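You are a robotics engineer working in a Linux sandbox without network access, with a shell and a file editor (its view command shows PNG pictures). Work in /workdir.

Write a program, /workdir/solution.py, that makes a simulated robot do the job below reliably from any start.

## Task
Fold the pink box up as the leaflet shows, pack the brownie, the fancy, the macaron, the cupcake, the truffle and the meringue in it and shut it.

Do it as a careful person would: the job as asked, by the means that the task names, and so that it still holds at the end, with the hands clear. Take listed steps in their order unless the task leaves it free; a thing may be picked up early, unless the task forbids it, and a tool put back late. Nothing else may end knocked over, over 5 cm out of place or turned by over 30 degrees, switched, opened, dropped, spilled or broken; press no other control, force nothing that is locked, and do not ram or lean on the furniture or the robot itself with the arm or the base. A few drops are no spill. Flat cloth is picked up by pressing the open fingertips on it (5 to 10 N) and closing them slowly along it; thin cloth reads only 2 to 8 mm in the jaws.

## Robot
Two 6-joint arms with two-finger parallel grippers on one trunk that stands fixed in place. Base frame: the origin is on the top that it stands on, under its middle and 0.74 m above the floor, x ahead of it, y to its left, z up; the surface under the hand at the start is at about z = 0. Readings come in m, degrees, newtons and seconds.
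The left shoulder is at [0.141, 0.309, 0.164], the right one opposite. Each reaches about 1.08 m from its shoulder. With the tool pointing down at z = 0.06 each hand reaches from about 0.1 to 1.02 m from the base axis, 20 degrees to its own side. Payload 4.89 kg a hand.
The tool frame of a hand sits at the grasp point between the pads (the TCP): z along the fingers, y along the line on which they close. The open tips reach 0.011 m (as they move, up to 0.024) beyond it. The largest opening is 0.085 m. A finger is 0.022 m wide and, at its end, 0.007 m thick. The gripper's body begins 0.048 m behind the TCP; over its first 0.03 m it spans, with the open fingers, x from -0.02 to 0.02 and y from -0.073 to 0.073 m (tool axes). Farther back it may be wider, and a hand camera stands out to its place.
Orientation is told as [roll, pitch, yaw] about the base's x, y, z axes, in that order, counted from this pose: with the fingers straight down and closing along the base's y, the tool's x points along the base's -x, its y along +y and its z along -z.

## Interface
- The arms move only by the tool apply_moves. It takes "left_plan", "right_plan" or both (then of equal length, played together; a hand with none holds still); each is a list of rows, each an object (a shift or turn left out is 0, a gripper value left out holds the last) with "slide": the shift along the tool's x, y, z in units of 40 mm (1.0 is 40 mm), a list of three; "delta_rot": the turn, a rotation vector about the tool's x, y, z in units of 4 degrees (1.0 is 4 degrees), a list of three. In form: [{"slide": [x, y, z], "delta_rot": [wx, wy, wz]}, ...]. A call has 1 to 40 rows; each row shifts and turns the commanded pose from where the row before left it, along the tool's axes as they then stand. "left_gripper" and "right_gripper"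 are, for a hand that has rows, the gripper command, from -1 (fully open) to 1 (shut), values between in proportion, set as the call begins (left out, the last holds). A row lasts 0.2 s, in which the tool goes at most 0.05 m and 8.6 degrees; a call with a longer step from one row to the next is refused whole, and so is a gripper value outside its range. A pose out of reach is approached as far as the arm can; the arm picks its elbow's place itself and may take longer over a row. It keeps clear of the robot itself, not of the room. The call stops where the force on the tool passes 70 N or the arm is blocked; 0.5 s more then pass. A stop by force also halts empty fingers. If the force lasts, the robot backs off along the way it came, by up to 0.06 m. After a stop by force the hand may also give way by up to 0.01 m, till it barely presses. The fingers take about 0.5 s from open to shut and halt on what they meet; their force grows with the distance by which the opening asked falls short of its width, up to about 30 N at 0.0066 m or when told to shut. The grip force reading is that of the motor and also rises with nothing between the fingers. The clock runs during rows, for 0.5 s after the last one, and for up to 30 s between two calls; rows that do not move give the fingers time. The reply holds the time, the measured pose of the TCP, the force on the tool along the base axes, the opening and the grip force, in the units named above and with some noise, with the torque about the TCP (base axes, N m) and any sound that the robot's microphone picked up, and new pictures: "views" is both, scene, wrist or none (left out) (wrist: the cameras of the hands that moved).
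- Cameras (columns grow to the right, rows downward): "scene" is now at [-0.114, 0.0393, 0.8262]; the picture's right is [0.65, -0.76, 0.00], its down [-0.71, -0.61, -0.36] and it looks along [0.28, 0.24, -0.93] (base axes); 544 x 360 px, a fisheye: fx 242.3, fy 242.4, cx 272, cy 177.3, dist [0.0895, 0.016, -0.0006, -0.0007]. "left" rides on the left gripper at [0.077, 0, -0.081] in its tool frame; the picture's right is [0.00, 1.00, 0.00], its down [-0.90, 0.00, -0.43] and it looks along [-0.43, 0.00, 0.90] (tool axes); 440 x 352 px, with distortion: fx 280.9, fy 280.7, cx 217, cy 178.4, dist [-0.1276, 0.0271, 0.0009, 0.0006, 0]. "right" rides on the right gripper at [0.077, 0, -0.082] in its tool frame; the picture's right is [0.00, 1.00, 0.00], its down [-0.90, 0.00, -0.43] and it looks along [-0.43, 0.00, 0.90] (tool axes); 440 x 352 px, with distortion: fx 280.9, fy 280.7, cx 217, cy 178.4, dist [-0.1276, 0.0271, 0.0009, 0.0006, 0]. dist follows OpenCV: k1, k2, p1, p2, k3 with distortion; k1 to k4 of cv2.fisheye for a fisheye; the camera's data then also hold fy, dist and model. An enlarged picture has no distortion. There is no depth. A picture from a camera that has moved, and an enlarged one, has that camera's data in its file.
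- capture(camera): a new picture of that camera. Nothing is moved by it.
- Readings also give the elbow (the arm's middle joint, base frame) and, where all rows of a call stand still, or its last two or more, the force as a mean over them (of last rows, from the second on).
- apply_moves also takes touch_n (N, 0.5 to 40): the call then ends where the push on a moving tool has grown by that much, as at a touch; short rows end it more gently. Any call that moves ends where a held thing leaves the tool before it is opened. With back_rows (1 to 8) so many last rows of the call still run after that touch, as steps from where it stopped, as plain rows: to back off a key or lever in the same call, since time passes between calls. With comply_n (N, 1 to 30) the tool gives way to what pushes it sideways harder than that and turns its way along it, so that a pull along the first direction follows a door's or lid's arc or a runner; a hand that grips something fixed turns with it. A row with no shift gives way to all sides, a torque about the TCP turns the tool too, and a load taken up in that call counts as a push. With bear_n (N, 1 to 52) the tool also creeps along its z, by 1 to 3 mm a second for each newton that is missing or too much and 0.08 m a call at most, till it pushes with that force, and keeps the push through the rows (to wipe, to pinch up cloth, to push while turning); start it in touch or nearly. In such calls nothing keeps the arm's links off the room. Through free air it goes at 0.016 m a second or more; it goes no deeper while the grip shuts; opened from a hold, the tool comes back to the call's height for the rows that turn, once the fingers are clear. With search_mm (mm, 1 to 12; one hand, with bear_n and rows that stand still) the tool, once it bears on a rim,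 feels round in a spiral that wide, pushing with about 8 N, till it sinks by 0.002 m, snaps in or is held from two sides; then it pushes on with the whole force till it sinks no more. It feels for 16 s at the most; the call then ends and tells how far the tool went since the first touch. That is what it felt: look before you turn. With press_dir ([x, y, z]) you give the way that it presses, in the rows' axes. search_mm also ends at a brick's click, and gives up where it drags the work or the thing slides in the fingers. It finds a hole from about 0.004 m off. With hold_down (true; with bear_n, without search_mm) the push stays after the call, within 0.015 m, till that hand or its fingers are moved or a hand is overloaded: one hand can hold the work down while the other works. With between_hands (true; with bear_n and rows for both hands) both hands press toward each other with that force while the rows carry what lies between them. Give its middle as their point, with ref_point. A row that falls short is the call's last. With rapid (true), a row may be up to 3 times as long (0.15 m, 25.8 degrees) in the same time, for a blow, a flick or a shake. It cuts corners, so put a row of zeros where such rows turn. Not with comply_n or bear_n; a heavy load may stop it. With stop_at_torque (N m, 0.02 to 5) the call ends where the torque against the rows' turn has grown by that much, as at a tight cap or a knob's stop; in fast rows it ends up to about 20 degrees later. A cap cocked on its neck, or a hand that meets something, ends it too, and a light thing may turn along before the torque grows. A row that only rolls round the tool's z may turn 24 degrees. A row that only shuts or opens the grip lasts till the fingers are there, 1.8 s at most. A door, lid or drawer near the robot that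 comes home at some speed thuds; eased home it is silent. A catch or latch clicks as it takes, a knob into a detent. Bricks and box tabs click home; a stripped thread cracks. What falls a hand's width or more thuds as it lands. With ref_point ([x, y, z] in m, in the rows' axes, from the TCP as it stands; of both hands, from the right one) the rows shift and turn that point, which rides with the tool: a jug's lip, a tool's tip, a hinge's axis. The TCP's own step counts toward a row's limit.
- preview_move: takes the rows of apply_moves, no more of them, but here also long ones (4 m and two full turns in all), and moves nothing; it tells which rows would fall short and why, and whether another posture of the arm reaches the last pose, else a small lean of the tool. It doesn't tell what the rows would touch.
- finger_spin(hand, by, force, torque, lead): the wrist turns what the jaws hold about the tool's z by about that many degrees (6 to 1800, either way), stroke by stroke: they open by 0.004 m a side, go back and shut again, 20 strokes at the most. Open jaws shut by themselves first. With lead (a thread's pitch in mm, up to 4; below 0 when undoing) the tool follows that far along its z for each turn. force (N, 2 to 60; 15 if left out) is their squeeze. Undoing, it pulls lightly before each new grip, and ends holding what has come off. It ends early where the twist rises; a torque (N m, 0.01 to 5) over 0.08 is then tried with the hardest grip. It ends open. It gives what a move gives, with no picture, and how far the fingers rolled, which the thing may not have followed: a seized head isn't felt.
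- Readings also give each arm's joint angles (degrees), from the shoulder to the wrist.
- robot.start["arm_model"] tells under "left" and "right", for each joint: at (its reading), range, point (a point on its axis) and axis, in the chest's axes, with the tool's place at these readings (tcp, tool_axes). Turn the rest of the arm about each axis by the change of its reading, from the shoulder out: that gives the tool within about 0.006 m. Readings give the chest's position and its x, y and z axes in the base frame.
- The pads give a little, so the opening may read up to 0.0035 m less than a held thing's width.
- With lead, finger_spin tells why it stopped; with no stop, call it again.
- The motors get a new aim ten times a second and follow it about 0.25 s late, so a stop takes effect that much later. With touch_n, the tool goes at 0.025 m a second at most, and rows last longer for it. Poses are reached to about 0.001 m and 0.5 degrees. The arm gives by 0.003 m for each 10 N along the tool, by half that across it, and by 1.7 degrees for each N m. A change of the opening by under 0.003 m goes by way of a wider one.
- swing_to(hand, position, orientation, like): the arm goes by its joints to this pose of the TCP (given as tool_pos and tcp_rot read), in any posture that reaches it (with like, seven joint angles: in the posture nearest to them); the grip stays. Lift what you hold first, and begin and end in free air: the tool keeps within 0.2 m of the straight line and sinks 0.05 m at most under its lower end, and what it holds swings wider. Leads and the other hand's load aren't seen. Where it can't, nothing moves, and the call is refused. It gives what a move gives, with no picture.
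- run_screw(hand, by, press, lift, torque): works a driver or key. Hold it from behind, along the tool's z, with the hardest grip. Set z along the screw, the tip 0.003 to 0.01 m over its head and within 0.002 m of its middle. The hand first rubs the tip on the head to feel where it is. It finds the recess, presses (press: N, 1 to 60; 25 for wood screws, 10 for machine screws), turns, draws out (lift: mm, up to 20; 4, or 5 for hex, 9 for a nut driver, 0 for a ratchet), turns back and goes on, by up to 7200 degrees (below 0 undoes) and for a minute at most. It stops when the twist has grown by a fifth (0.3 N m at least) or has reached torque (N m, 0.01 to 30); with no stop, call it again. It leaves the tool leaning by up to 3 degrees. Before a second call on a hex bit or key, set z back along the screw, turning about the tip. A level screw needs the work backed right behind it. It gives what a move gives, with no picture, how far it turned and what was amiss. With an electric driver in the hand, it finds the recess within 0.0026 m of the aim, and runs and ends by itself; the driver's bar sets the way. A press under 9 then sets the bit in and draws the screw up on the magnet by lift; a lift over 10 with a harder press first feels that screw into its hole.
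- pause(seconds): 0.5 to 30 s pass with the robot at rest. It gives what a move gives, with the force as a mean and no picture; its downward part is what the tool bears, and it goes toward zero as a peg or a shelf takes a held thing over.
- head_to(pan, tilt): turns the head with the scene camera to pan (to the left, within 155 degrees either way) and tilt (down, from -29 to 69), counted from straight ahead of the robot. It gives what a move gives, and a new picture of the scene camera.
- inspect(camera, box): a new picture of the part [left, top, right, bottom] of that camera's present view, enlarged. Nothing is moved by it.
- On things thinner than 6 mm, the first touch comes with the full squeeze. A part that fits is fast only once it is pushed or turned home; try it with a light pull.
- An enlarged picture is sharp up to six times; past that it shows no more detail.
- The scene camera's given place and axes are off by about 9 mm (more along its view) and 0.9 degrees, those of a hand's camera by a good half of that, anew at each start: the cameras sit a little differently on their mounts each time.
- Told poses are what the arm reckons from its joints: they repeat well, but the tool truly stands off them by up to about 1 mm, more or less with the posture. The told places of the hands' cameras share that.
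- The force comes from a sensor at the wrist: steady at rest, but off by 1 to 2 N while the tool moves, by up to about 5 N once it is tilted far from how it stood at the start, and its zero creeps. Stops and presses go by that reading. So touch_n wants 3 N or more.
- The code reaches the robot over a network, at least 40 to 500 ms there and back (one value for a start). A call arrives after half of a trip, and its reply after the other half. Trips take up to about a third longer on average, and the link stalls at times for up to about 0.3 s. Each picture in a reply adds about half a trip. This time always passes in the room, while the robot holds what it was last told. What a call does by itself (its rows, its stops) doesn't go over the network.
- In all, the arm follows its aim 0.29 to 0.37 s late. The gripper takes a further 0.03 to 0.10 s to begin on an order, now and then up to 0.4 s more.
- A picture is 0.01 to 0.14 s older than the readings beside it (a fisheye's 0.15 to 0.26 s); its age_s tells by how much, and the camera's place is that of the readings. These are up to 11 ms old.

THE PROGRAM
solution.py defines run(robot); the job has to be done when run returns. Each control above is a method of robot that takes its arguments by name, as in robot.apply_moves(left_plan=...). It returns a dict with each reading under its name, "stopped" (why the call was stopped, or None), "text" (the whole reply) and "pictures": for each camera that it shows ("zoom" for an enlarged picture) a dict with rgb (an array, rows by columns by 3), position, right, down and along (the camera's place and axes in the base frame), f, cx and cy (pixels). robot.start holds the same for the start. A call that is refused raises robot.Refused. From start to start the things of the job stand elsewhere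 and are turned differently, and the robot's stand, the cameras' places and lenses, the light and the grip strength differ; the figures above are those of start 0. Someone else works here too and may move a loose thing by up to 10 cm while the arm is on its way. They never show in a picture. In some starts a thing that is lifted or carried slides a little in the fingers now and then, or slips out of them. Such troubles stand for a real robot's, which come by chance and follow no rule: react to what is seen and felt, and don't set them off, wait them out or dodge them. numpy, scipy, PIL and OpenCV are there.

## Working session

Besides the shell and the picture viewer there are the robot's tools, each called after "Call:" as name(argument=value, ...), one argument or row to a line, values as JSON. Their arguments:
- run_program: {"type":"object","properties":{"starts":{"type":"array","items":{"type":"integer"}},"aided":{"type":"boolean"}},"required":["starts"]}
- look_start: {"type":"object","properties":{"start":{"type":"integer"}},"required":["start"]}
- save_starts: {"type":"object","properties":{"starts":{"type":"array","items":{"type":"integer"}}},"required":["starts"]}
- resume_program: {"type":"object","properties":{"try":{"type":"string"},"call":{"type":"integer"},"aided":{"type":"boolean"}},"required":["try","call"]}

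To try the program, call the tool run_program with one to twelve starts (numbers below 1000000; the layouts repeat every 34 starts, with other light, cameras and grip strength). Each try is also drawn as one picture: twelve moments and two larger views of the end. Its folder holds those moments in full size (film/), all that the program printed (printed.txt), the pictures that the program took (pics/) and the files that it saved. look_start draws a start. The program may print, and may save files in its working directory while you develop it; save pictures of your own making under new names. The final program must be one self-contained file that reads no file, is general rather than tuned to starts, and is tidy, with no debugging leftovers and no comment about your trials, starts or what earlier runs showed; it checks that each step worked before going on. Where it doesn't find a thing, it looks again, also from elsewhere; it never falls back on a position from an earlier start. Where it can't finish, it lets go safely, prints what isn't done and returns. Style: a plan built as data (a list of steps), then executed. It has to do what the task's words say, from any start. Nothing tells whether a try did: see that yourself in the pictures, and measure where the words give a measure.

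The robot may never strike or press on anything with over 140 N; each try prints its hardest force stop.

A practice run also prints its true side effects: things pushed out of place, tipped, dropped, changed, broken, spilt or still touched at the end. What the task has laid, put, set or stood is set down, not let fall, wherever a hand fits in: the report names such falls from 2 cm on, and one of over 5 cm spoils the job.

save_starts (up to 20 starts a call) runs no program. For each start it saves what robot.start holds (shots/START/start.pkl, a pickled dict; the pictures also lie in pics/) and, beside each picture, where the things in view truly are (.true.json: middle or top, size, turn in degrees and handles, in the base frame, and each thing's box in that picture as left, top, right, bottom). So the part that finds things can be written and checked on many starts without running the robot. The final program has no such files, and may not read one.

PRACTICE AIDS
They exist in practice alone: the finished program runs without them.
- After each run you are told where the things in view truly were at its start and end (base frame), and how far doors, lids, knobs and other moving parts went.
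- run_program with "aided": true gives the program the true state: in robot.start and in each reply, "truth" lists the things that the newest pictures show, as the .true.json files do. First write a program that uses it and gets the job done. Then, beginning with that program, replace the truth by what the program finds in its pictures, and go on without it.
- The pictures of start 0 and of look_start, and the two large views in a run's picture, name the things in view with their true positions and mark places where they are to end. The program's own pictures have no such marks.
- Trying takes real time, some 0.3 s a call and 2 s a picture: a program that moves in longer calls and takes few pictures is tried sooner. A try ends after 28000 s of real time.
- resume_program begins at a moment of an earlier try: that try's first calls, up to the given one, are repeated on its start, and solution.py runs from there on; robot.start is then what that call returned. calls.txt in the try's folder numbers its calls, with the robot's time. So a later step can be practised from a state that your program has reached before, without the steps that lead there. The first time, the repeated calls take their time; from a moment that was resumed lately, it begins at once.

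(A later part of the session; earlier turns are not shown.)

```bash
cd /workdir && cat src/a_geometry.py src/b_motion.py
```

```text
"""Folds the pink box, packs the six sweets in it and shuts it.

Lengths are in mm and angles in degrees. A pose is a 4 x 4 matrix. The box frame sits in the
middle of the box's floor, with X toward its left side and Y toward its front wall.
"""
from collections import namedtuple

import cv2
import numpy as np
from scipy.optimize import least_squares
from scipy.spatial.transform import Rotation


class Trouble(Exception):
    """A step cannot be done, or did not work."""


# ---------------------------------------------------------------- geometry

UP = np.array([0.0, 0.0, 1.0])
FINGERS_DOWN = np.diag([-1.0, 1.0, -1.0])


def sin(angle):
    return np.sin(np.radians(angle))


def cos(angle):
    return np.cos(np.radians(angle))


def atan2(y, x):
    return np.degrees(np.arctan2(y, x))


def dot(a, b):
    return np.einsum("...i,...i->...", a, b)


def norm(a):
    return np.linalg.norm(a, axis=-1)


def turn(axis, angle):
    return Rotation.from_rotvec(np.multiply(axis, np.radians(angle))).as_matrix()


def frame(origin=(0, 0, 0), axes=np.eye(3)):
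    pose = np.eye(4)
    pose[:3, :3], pose[:3, 3] = axes, origin
    return pose


def on_table(x, y, yaw):
    return frame((x, y, 0), turn(UP, yaw))


def carry(pose, points):
    return np.asarray(points, float) @ pose[:3, :3].T + pose[:3, 3]


def raised(pose, height):
    return frame(UP * height) @ pose


def hand_axes(yaw, lean=0, toward=0):
    """Fingers down and turned by yaw, with the wrist leaning over toward a direction."""
    return turn((-sin(toward), cos(toward), 0), lean) @ turn(UP, yaw) @ FINGERS_DOWN


def segment_gaps(a, b):
    """Distances between segments, given as (..., 2, 3) arrays."""
    u, v, r = a[..., 1, :] - a[..., 0, :], b[..., 1, :] - b[..., 0, :], a[..., 0, :] - b[..., 0, :]
    uu, vv, uv, ur, vr = dot(u, u), dot(v, v), dot(u, v), dot(u, r), dot(v, r)
    s = np.clip((uv * vr - ur * vv) / (uu * vv - uv * uv + 1e-3), 0, 1)
    t = np.clip((uv * s + vr) / vv, 0, 1)
    s = np.clip((uv * t - ur) / uu, 0, 1)
    return norm(r + s[..., None] * u - t[..., None] * v)


def capsule_gaps(a, radii_a, b, radii_b):
    """Free space between each capsule of a and each capsule of b."""
    return segment_gaps(a[..., :, None, :, :], b[..., None, :, :, :]) - radii_a[:, None] - radii_b


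# ---------------------------------------------------------------- the box

CARD = 1.6
Panel = namedtuple("Panel", "parent crease outward outline")


def oblong(x0, x1, y0, y1):
    return [(x0, y0), (x1, y0), (x1, y1), (x0, y1)]


def with_right_twins(panels):
    for name, p in list(panels.items()):
        if name.startswith("left"):
            crease, outward, *outline = [(-x, y) for x, y in [p.crease, p.outward] + p.outline[::-1]]
            panels[name.replace("left", "right")] = Panel(
                p.parent.replace("left", "right"), crease, outward, outline)
    return panels


PANELS = with_right_twins({
    "floor": Panel(None, None, None, oblong(-101, 101, -80, 79.3)),
    "front wall": Panel("floor", (0, 79.3), (0, 1), oblong(-101, 101, 79.3, 131.7)),
    "wall top": Panel("front wall", (0, 131.7), (0, 1), oblong(-99, 99, 131.7, 135.9)),
    "inner wall": Panel("wall top", (0, 135.9), (0, 1),
                        [(-99, 135.9), (99, 135.9), (96, 186), (-96, 186)]),
    "back wall": Panel("floor", (0, -80), (0, -1), oblong(-101, 101, -132, -80)),
    "lid": Panel("back wall", (0, -132), (0, -1), oblong(-97.5, 97.5, -284, -132)),
    "lid flap": Panel("lid", (0, -284), (0, -1), [(-93, -284), (-82, -328), (82, -328), (93, -284)]),
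    "left side": Panel("floor", (101, 0), (1, 0), oblong(101, 153.5, -78.3, 77.3)),
    "left front ear": Panel("left side", (127, 77.3), (0, 1),
                            [(103.5, 77.3), (152.5, 77.3), (152.5, 116), (142, 136), (103.5, 136)]),
    "left back ear": Panel("left side", (127, -78.3), (0, -1),
                           [(103.5, -78.3), (103.5, -137), (142, -137), (152.5, -118), (152.5, -78.3)]),
    "left lid wing": Panel("lid", (97.5, -224), (1, 0),
                           [(97.5, -138), (97.5, -279), (141.5, -263), (141.5, -186), (128, -159),
                            (116, -146), (105, -140)]),
})


def panel_poses(angles):
    """What carries each panel from the flat blank to its place, for these crease angles."""
    poses = {"floor": frame(UP * CARD / 2)}
    for name, p in PANELS.items():
        if p.parent:
            crease = np.array([*p.crease, 0])
            axes = turn((p.outward[1], -p.outward[0], 0), angles.get(name, 0))
            poses[name] = poses[p.parent] @ frame(crease - axes @ crease, axes)
    return poses


def box_outlines(place, angles):
    base = on_table(*place)
    return {name: carry(base @ pose, [(x, y, 0) for x, y in PANELS[name].outline])
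            for name, pose in panel_poses(angles).items()}


def box_edges(place, angles):
    return np.concatenate([np.stack([c, np.roll(c, -1, 0)], 1)
                           for c in box_outlines(place, angles).values()])


# ---------------------------------------------------------------- the robot's body

HANDS = ("left", "right")
OTHER = {"left": "right", "right": "left"}
MIRROR = {"left": np.array([1, -1, 1]), "right": np.array([1, 1, 1])}
ARM_FOOT = np.array([60, -420, 164])
JOINT_RANGE = np.array([[-170, 170], [-95, 112], [2, 164], [-66, 273], [8, 170], [-175, 175]])
WIDEST = 85
FINGERTIPS = np.array([11, 6.8])
# Capsules: base, shoulder, upper arm, elbow, forearm, three of the wrist, then those of the hand.
RADII = np.array([75, 84, 55, 78, 42, 40, 40, 40, 40, 22, 24, 24, 15, 15, 11, 11])
MAST = np.array([[(0, 0, -10), (0, 0, 40)], [(-60, 0, 90), (45, 0, 90)], [(0, 0, 100), (-100, 0, 850)]])
MAST_RADII = np.array([52, 30, 20])


def tip_reach(width):
    """How far the fingertips stand out beyond the TCP at this opening."""
    return np.sqrt(57.5 ** 2 - (width / 2 - 5.65) ** 2) - 33


def tip_pose(point, axes, width=0):
    return frame(np.asarray(point, float) - axes[:, 2] * tip_reach(width), axes)


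def tip_extent(axes, direction):
    """How far the shut fingertips reach from their middle in a direction."""
    return np.abs(np.asarray(direction) @ axes[:, :2]) @ FINGERTIPS


def hand_capsules(width):
    tip = tip_reach(width)
    body = [[(0, 0, -180), (0, 0, -115)], [(0, -20, -70), (0, 20, -70)],
            [(-38, 0, -110), (-38, 0, -95)], [(82, -5, -100), (82, 5, -100)]]
    links = [[(0, s * (width / 2 + 22), tip - 54), (0, s * (51 + width * 0.12), -65 - width / 4)]
             for s in (1, -1)]
    fingers = [[(0, s * (width / 2 + 4), tip - 9), (0, s * (width / 2 + 7), tip - 50)] for s in (1, -1)]
    return np.array(body + links + fingers)


def arm_joints(hand, poses):
    """The six joint angles for each pose of the TCP."""
    x, z, p = (np.asarray(poses)[..., :3, i] * MIRROR[hand] for i in (0, 2, 3))
    wrist = p - 242 * z - ARM_FOOT
    reach = np.sqrt(np.maximum(norm(wrist[..., :2]) ** 2 - 134 ** 2, 0))
    pan = atan2(wrist[..., 1], wrist[..., 0]) - atan2(134, reach)
    ahead = np.stack([cos(pan), sin(pan), 0 * pan], -1)
    pitch = atan2(-dot(z, ahead), -z[..., 2])
    swing = np.degrees(np.arccos(np.clip(dot(z, np.cross(UP, ahead)), -1, 1)))
    link = ahead * cos(pitch)[..., None] - UP * sin(pitch)[..., None]
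    u, v = dot(wrist - 100 * link, ahead), (wrist - 100 * link)[..., 2]
    elbow = np.degrees(np.arccos(np.clip((u * u + v * v - 425 ** 2 - 392 ** 2) / (2 * 425 * 392), -1, 1)))
    lift = atan2(u, v) - atan2(392 * sin(elbow), 425 + 392 * cos(elbow))
    roll = atan2(dot(x, np.cross(link, z)), -dot(x, link))
    return np.stack([np.where(reach > 85, pan, 180), lift, elbow, lift + elbow - pitch, swing, roll], -1)


def arm_shape(hand, joints, width):
    """The poses of the TCP (n, 4, 4) and the arm's capsules (n, 16, 2, 3) for rows of joint angles."""
    pan, lift, elbow, bend, swing, roll = np.atleast_2d(joints).T[..., None]
    ahead = np.hstack([cos(pan), sin(pan), 0 * pan])
    side = np.cross(UP, ahead)
    pitch = lift + elbow - bend
    upper = 425 * (ahead * sin(lift) + UP * cos(lift))
    w1 = upper + 392 * (ahead * sin(lift + elbow) + UP * cos(lift + elbow)) + 7 * side
    link = ahead * cos(pitch) - UP * sin(pitch)
    w2 = w1 + 127 * side
    w3 = w2 + 100 * link
    z = side * cos(swing) - sin(swing) * (ahead * sin(pitch) + UP * cos(pitch))
    x = np.cross(link, z) * sin(roll) - link * cos(roll)
    ends = [(0 * z - 100 * UP, 0 * z + 20 * UP), (38 * side, 158 * side),
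            (138 * side, 138 * side + 0.94 * upper), (upper + 27 * side, upper + 147 * side),
            (upper + 7 * side, w1), (w1 - 20 * side, w1 + 120 * side),
            (w2 - 10 * link, w3 + 10 * link), (w3 - 20 * z, w3 + 60 * z)]
    mirror = MIRROR[hand]
    arm = (np.transpose(ends, (2, 0, 1, 3)) + ARM_FOOT) * mirror
    x, z, p = x * mirror, z * mirror, (w3 + 242 * z + ARM_FOOT) * mirror
    poses = np.tile(np.eye(4), (len(p), 1, 1))
    poses[:, :3] = np.stack([x, np.cross(z, x), z, p], -1)
    gripper = p[:, None, None] + np.einsum("nij,cej->ncei", poses[:, :3, :3], hand_capsules(width))
    return poses, np.concatenate([arm, gripper], 1)


def body_clearance(joints, capsules):
    """Free space of one arm to the mast, to its own base and to its joint stops."""
    own = capsule_gaps(capsules[:, 5:], RADII[5:], capsules[:, :5], RADII[:5])
    own[:, :3, 4] = np.inf
    mast = capsule_gaps(capsules[:, 2:], RADII[2:], MAST, MAST_RADII)
    stops = np.minimum(joints - JOINT_RANGE[:, 0], JOINT_RANGE[:, 1] - joints).min(-1)
    return np.minimum(np.minimum(own.min((1, 2)), mast.min((1, 2))), 4 * (stops - 2))


# ---------------------------------------------------------------- moving the arms

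FAST, SLOW = 48, 12  # mm in a row of 0.2 s
ROW_TURN = 8.4
WALL_X = 640
LEAFLET_SIZE = np.array([193, 420, 270])
LEAFLET_SLOPE = 33


class Arms:
    """Moves the hands, and keeps them clear of the robot and of what is known to stand around."""

    def __init__(self, robot):
        self.robot = robot
        self.reply = robot.start
        self.aim = {h: self.pose(h) for h in HANDS}
        self.width = {h: self.opening(h) for h in HANDS}
        self.leaflet = None  # x, y and yaw of the middle of its front foot
        self.edges = np.zeros((0, 2, 3))
        self.random = np.random.default_rng(0)

    def pose(self, hand):
        axes = Rotation.from_euler("xyz", self.reply[hand + "_tcp_rot"], degrees=True).as_matrix()
        return frame(np.multiply(self.reply[hand + "_tool_pos"], 1000), axes @ FINGERS_DOWN)

    def opening(self, hand):
        return 1000 * self.reply[hand + "_opening"]

    def force(self, hand):
        return np.array(self.reply[hand + "_wrist_force"])

    def move(self, paths, widths=None, **options):
        """Runs hands together along lists of (pose, pace). A repeated pose is a row of rest."""
        poses = {h: [self.aim[h]] for h in paths}
        for i in range(max(map(len, paths.values()))):
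            steps, count = {}, 1
            for h, path in paths.items():
                goal, pace = path[min(i, len(path) - 1)]
                at = poses[h][-1]
                shift = goal[:3, 3] - at[:3, 3]
                twist = Rotation.from_matrix(at[:3, :3].T @ goal[:3, :3]).as_rotvec(degrees=True)
                steps[h] = at, shift, twist
                count = max(count, int(np.ceil(max(norm(shift) / pace, norm(twist) / ROW_TURN) - 1e-6)))
            for h, (at, shift, twist) in steps.items():
                poses[h] += [frame(at[:3, 3] + shift * t, at[:3, :3] @ turn(twist, t))
                             for t in np.arange(1, count + 1) / count]
        for h, width in (widths or {}).items():
            options[h + "_gripper"] = float(np.clip(1 - 2 * width / WIDEST, -1, 1))
            self.width[h] = width
        heard = ""
        for first in range(0, max(map(len, poses.values())) - 1, 40):
            part = {h: poses[h][first:first + 41] for h in paths}
            for h, ps in part.items():
                options[h + "_plan"] = [
                    {"slide": (step[:3, 3] / 40).tolist(),
                     "delta_rot": (Rotation.from_matrix(step[:3, :3]).as_rotvec(degrees=True) / 4).tolist()}
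                    for step in np.linalg.inv(ps[:-1]) @ ps[1:]]
            self.reply = self.robot.apply_moves(**options)
            heard += self.reply["text"]
            cut = self.reply["stopped"] or any(norm(self.pose(h)[:3, 3] - part[h][-1][:3, 3]) > 25 for h in paths)
            self.aim.update({h: self.pose(h) if cut else part[h][-1] for h in paths})
            if cut and "touch_n" not in options:
                raise Trouble(f"a move was cut short: {self.reply['stopped'] or 'out of reach'}")
            if cut:
                break
        return heard

    def room(self, hand, joints, width):
        """Free space of one arm to the fixed things for rows of joint angles, and its capsules."""
        capsules = arm_shape(hand, joints, width)[1]
        ends, radii = capsules[:, 5:], RADII[5:, None]
        gaps = WALL_X - ends[..., 0] - radii
        if self.leaflet is not None:
            x, y, z = np.moveaxis(carry(np.linalg.inv(on_table(*self.leaflet)), ends), -1, 0)
            depth, length, height = LEAFLET_SIZE
            outside = np.maximum.reduce([z * sin(LEAFLET_SLOPE) - x * cos(LEAFLET_SLOPE), x - depth,
                                         np.abs(y) - length / 2, z - height])
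            gaps = np.minimum(gaps, outside - radii)
        return np.minimum(gaps.min((1, 2)), body_clearance(joints, capsules)), capsules

    def clearances(self, joints, widths):
        """Free space of both arms, for rows of twelve joint angles: one column for each kind."""
        columns, shapes = [], []
        for h, part in zip(HANDS, np.split(np.atleast_2d(joints), 2, 1)):
            gaps, capsules = self.room(h, part, widths[h])
            shapes.append(capsules)
            columns += [gaps, (capsules[:, 5:, :, 2] - RADII[5:, None]).min((1, 2)) - 50,
                        capsule_gaps(capsules[:, 5:], RADII[5:], self.edges, 0).min((1, 2), initial=99)]
        return np.stack(columns + [capsule_gaps(shapes[0], RADII, shapes[1], RADII).min((1, 2))], 1)

    def joints(self, poses):
        return np.concatenate([arm_joints(h, poses.get(h, self.aim[h])) for h in HANDS])

    def route(self, start, goal, widths, moving):
        """Joint angles that lead from start to goal through free space: two random trees that meet."""
        need = np.minimum(self.clearances([start, goal], widths).min(0) - 2, 20)

        def reach(a, b):
            line = np.linspace(a, b, int(np.abs(b - a).max() / 2.5) + 2)
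            blocked = (self.clearances(line, widths) < need).any(1)
            return line[max(blocked.argmax() - 2, 0)] if blocked.any() else b

        if reach(start, goal) is goal:
            return [start, goal]
        spread = np.tile([20, 14, 18, 25, 18, 45], 2) * np.repeat([h in moving for h in HANDS], 6)
        trees = [[[start]], [[goal]]]
        for attempt in range(1500):
            target = start + (goal - start) * np.repeat(self.random.random(2), 6)
            target = target + spread * self.random.normal(size=12) * self.random.uniform(0.2, 1.5)
            for tree in trees[::1 if attempt % 2 else -1]:
                branch = min(tree, key=lambda b: norm(b[-1] - target))
                target = reach(branch[-1], target)
                tree.append(branch + [target])
            if trees[0][-1][-1] is trees[1][-1][-1]:
                break
        else:
            raise Trouble("no free way for the arms")
        way = trees[0][-1] + trees[1][-1][-2::-1]
        for share in (1, 0.5, 1, 0.3, 1):
            for i in range(len(way) - 2, 0, -1):
                point = way[i] + share * ((way[i - 1] + way[i + 1]) / 2 - way[i])
                if reach(way[i - 1], point) is point and reach(way[i + 1], point) is point:
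                    way[i:i + 1] = [] if share == 1 else [point]
        return way

    def travel(self, goals, widths=None, then=None, **options):
        """Takes hands through the air to poses, and on along the paths in then."""
        planned = {**self.width, **(widths or {})}
        start, goal = self.joints({}), self.joints(goals)
        if self.clearances(goal, planned)[0, [0, 3, 6]].min() < -6:
            raise Trouble("no room for the hand")
        way = self.route(start, goal, planned, goals)
        line = np.concatenate([np.linspace(a, b, int(np.abs(b - a).max() * 4) + 2) for a, b in zip(way, way[1:])])
        poses = {h: arm_shape(h, part, 0)[0] for h, part in zip(HANDS, np.split(line, 2, 1)) if h in goals}
        cost = 0
        for p in poses.values():
            steps = np.linalg.inv(p[:-1]) @ p[1:]
            twist = np.degrees(Rotation.from_matrix(steps[:, :3, :3]).magnitude())
            cost = np.maximum(cost, np.maximum(norm(steps[:, :3, 3]) / FAST, twist / ROW_TURN))
        cost = np.append(0, np.cumsum(cost))
        picks = [0]
        while cost[-1] - cost[picks[-1]] > 1:
            picks.append(np.searchsorted(cost, cost[picks[-1]] + 1) - 1)
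        paths = {h: [(p, FAST) for p in [*poses[h][picks[1:]], goals[h]]] + (then or {}).get(h, []) for h in goals}
        return self.move(paths, widths, **options)
```

```bash
cd /workdir && cat src/c_paths.py dev.py exp_common.py e3.py load.py
```

```text
# ---------------------------------------------------------------- fingertip paths, in the box frame


def crease_plane(name, along, axes):
    """A panel's length, and the pose that has the fingertip's near face s beyond its crease, z up."""
    panel = PANELS[name]
    out = np.array([*panel.outward, 0.0])
    length = (np.subtract(panel.outline, panel.crease) @ panel.outward).max()
    origin = np.array([*panel.crease, 0]) + np.abs(np.cross(UP, out)) * along
    origin = origin + out * tip_extent(axes, out) + UP * tip_extent(axes, UP)
    return length, lambda s, z: tip_pose(origin + out * s + UP * z, axes)


def lift_strokes(name, along, axes):
    """Rubs a flat panel's edge up off the table, then goes under it again and takes it to 55 degrees."""
    length, at = crease_plane(name, along, axes)
    r = length - 6
    first = [(at(length + 6, 75), FAST), (at(length + 6, 12), 32), (at(length + 6, -1.2), 7),
             (at(r, -1.2), 4.5), (at(r, -1.2), SLOW)]
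    first += [(at(r * cos(a), r * sin(a)), SLOW) for a in range(5, 46, 5)]
    first += [(at(length + 6, 30), SLOW), (at(length + 6, 0), SLOW)]
    second = [(at(r, 0), 4.5)] + [(at(r * cos(a), r * sin(a) - min(a / 3, 6)), SLOW) for a in range(10, 56, 9)]
    return [first, second]


def fold_strokes(name, along, axes, bend):
    """Lifts a flat panel and bends it over so far that it springs back to about upright."""
    length, at = crease_plane(name, along, axes)
    r = 0.68 * length
    first, second = lift_strokes(name, along, axes)
    second += [(at(r * cos(a) + CARD / 2 * sin(a), r * sin(a) + CARD / 2 * (1 - cos(a))), SLOW)
               for a in np.linspace(72, bend, 7)]
    return [first, second, [(at(-10, length), 16), (at(0, 85), FAST)]]


def ear_grasp(name, yaw, angle):
    """The pose that pinches an ear from above, with the ear turned in by an angle."""
    panel = PANELS[name]
    side, end = np.sign(panel.crease[0]), panel.outward[1]
    angles = {panel.parent: 80}
    upright = panel_poses(angles)[name]
    pinch = tip_pose(carry(upright, (side * 132, end * 114, 0)), hand_axes(yaw, side * 10))
    return panel_poses({**angles, name: angle})[name] @ np.linalg.inv(upright) @ pinch


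def front_strokes(axes):
    """Lifts the inner wall's edge, then stands it and the front wall up as one."""
    first, second = lift_strokes("inner wall", 0, axes)
    _, at = crease_plane("front wall", 0, axes)
    arc = [(at(100 * cos(a), 100 * sin(a) - a / 5), SLOW) for a in range(6, 73, 6)]
    return [first, second[:1] + arc + [(at(29, 28), 16), (at(1, 40), 10)],
            [(at(90, 70), 20), (at(100, 100), FAST)]]


ROLL_WIDTH = 32


def roll_strokes(yaw):
    """One open finger rolls the inner wall over while the other one backs the front wall."""
    def at(s, z, lean):
        axes = hand_axes(yaw, lean, 90)
        to_middle = ROLL_WIDTH / 2 * np.array([0, -cos(lean), sin(lean)])
        return tip_pose((0, PANELS["front wall"].crease[1] + s, z) + to_middle, axes, ROLL_WIDTH)

    return [[(at(125, 110, 28), FAST), (at(130, 32, 28), 32)]
            + [(at(s, z, 28), 14) for s, z in ((85, 45), (50, 66), (25, 76), (8, 72), (4, 60), (4, 50), (1, 44))],
            [(at(1, z, lean), 6) for z, lean in ((40, 20), (34, 10), (26, 0), (12, 0))]]


# ---- dev helpers (truth printing)
np.set_printoptions(precision=1,suppress=True,linewidth=200)
class Spy:
    def __init__(s,robot,quiet=False):
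        s.r=robot; s.start=robot.start; s.Refused=robot.Refused; s.T={}; s.seen=[]; s.quiet=quiet
        if 'left_tool_pos' not in s.start: s.start=robot.pause(seconds=.5)
        s.note(s.start)
    def note(s,r):
        if r.get('truth'): s.seen=[t['name'] for t in r['truth']]
        for t in r.get('truth') or []: s.T[t['name']]=t
        return r
    def place(s):
        x=s.T['pink box']; return np.array([x['centre'][0]*1000,x['centre'][1]*1000,x['yaw']%360-180])
    def angles(s): return {k[9:]:t['now'] for k,t in s.T.items() if 'now' in t and k.startswith('pink box')}
    def state(s):
        if 'pink box' not in s.T: return ''
        ab=lambda k:''.join(w[0] for w in k[9:].split())
        return ('' if 'pink box' in s.seen else '?')+f"B{s.place()} t{s.T['pink box']['tilt']} "+' '.join(f"{ab(k)}={s.T[k]['now']:.0f}" for k in s.seen if 'now' in s.T[k] and abs(s.T[k]['now'])>0.5)
    def show(s,r,k):
        if s.quiet: return
        ex=[l for l in r['text'].split('\n') if not l.startswith(('left_','right_','chest','head','time_s','right joints','left joints','pictures'))]
        if ex: print('  !!',[e[:150] for e in ex])
        o=''.join(f" {h[0].upper()}{len(k[h+'_plan']) if h+'_plan' in k else ''} o{r[h+'_opening']*1000:.0f} F{[round(f) for f in r[h+'_wrist_force']]}" for h in ('left','right'))
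        print(' '.join((f"{r['time_s']:.0f}"+o.replace(', ',',')+' '+s.state()).split()))
    def apply_moves(s,**k):
        r=s.note(s.r.apply_moves(**k)); s.show(r,k); return r
    def pause(s,**k):
        r=s.note(s.r.pause(**k)); s.show(r,k); return r
    def __getattr__(s,n):
        f=getattr(s.r,n); return lambda **k:s.note(f(**k))
def hold_pose(x,y,ax,press=0): return tip_pose((x,y,CARD+tip_extent(ax,UP)-press),ax)
def leaflet_of(t):
    th=t['yaw']+90; return (t['centre'][0]*1000-96.5*cos(th),t['centre'][1]*1000-96.5*sin(th),th)
def begin(A,R,f,strokes,hold,hax,w=0):
    place=R.place(); B=on_table(*place); h=OTHER[f]; A.edges=box_edges(place,R.angles())
    S=[[(B@p,v) for p,v in s] for s in strokes]; hp=B@hold_pose(*hold,hand_axes(*hax),6.5)
    A.travel({f:S[0][0][0],h:raised(hp,75)},{f:w,h:0},then={h:[(raised(hp,15),30),(hp,8)]})
    return S
def end(A,f): A.move({OTHER[f]:[(raised(A.aim[OTHER[f]],75),38)]},views='scene')
def op(A,R,f,strokes,hold,hax):
    for s in begin(A,R,f,strokes,hold,hax): A.move({f:s})
    end(A,f)
def drag(A,R,goal,options):
    place=R.place(); A.edges=box_edges(place,R.angles()); line=np.linspace(place,goal,5); res=[]
    for g,w,pen in options:
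        for h in HANDS:
            P=[on_table(*p)@g for p in line]
            c=A.clearances([A.joints({h:p}) for p in P+[raised(P[0],75),raised(P[-1],75)]],{**A.width,h:w})[:,[0,3,6]].min()
            res.append((min(c,20)-pen-np.abs(A.joints({h:P[0]})-A.joints({})).max()*.01,h,P,w))
    c,h,P,w=max(res,key=lambda r:r[0]); print('drag',h,round(c),P[0][:3,3])
    return h,P,w
def slide(A,R,goal):
    o=[(tip_pose((128,y,CARD-3.8),hand_axes(a),26),26,0) for y in (106,-107) for a in range(0,360,45)]
    o+=[(tip_pose((127,0,CARD-3.8),hand_axes(a),80),80,5) for a in (0,180)]
    h,P,w=drag(A,R,goal,o)
    A.travel({h:raised(P[0],70)},{h:w},then={h:[(raised(P[0],12),30),(P[0],6)]})
    A.move({h:[(p,15) for p in P]+[(P[-1],9),(raised(P[-1],70),25)]},views='scene')
def tow(A,R,goal,o):
    h,P,w=drag(A,R,goal,o)
    A.travel({h:raised(P[0],50)},{h:w},then={h:[(P[0],25)]})
    A.move({h:[(P[0],9)]*4+[(p,15) for p in P]},{h:0})
    A.move({h:[(P[-1],9)]*2+[(raised(P[-1],55),28)]},{h:w},views='scene')
PARK={'right':frame((-250,-260,300),hand_axes(110)),'left':frame((380,330,330),hand_axes(-45))}
def ear(A,R,name,h,yaw,bend):
    place=R.place(); B=on_table(*place); A.edges=box_edges(place,R.angles())
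    G=lambda a,up=0:B@ear_grasp(name,yaw,a)@frame((0,0,-up))
    A.travel({h:G(0,50),OTHER[h]:PARK[OTHER[h]]},{h:50},then={h:[(G(0),25)]})
    A.move({h:[(G(0),9)]*3+[(G(a),20) for a in np.arange(bend,0,-8.3)[::-1]]},{h:0})
    A.move({h:[(G(a),20) for a in np.arange(bend*.52,bend,8.3)[::-1]]})
    A.move({h:[(G(bend*.52),9)]+[(G(bend*.52,50),25)]},{h:20},views='scene')
def run(robot):
    R=Spy(robot); A=Arms(R); A.leaflet=(349,-258,-14); R.capture(camera='scene')
    H=hand_axes; TW=[(tip_pose((101,0,30),H(a)),46,0) for a in (90,270)]
    ear(A,R,'left back ear','left',270,140)
    tow(A,R,np.array([108,-222,-27]),TW)
    ear(A,R,'right back ear','left',270,140)
    tow(A,R,np.array([108,-210,-20]),TW)
    f='left'; S=begin(A,R,f,front_strokes(H(270)),(-20,-20),(0,45,180)); R.capture(camera='scene')
    A.move({f:S[0]}); A.move({f:S[1][:7]})
    for s in S[1][7:11]: A.move({f:[s]})
import sys,glob,time,pickle,itertools; sys.path.insert(0,'/workdir')
for _f in sorted(glob.glob('/workdir/src/*.py'))+['/workdir/dev.py']: exec(compile(open(_f).read(),_f,'exec'))
```

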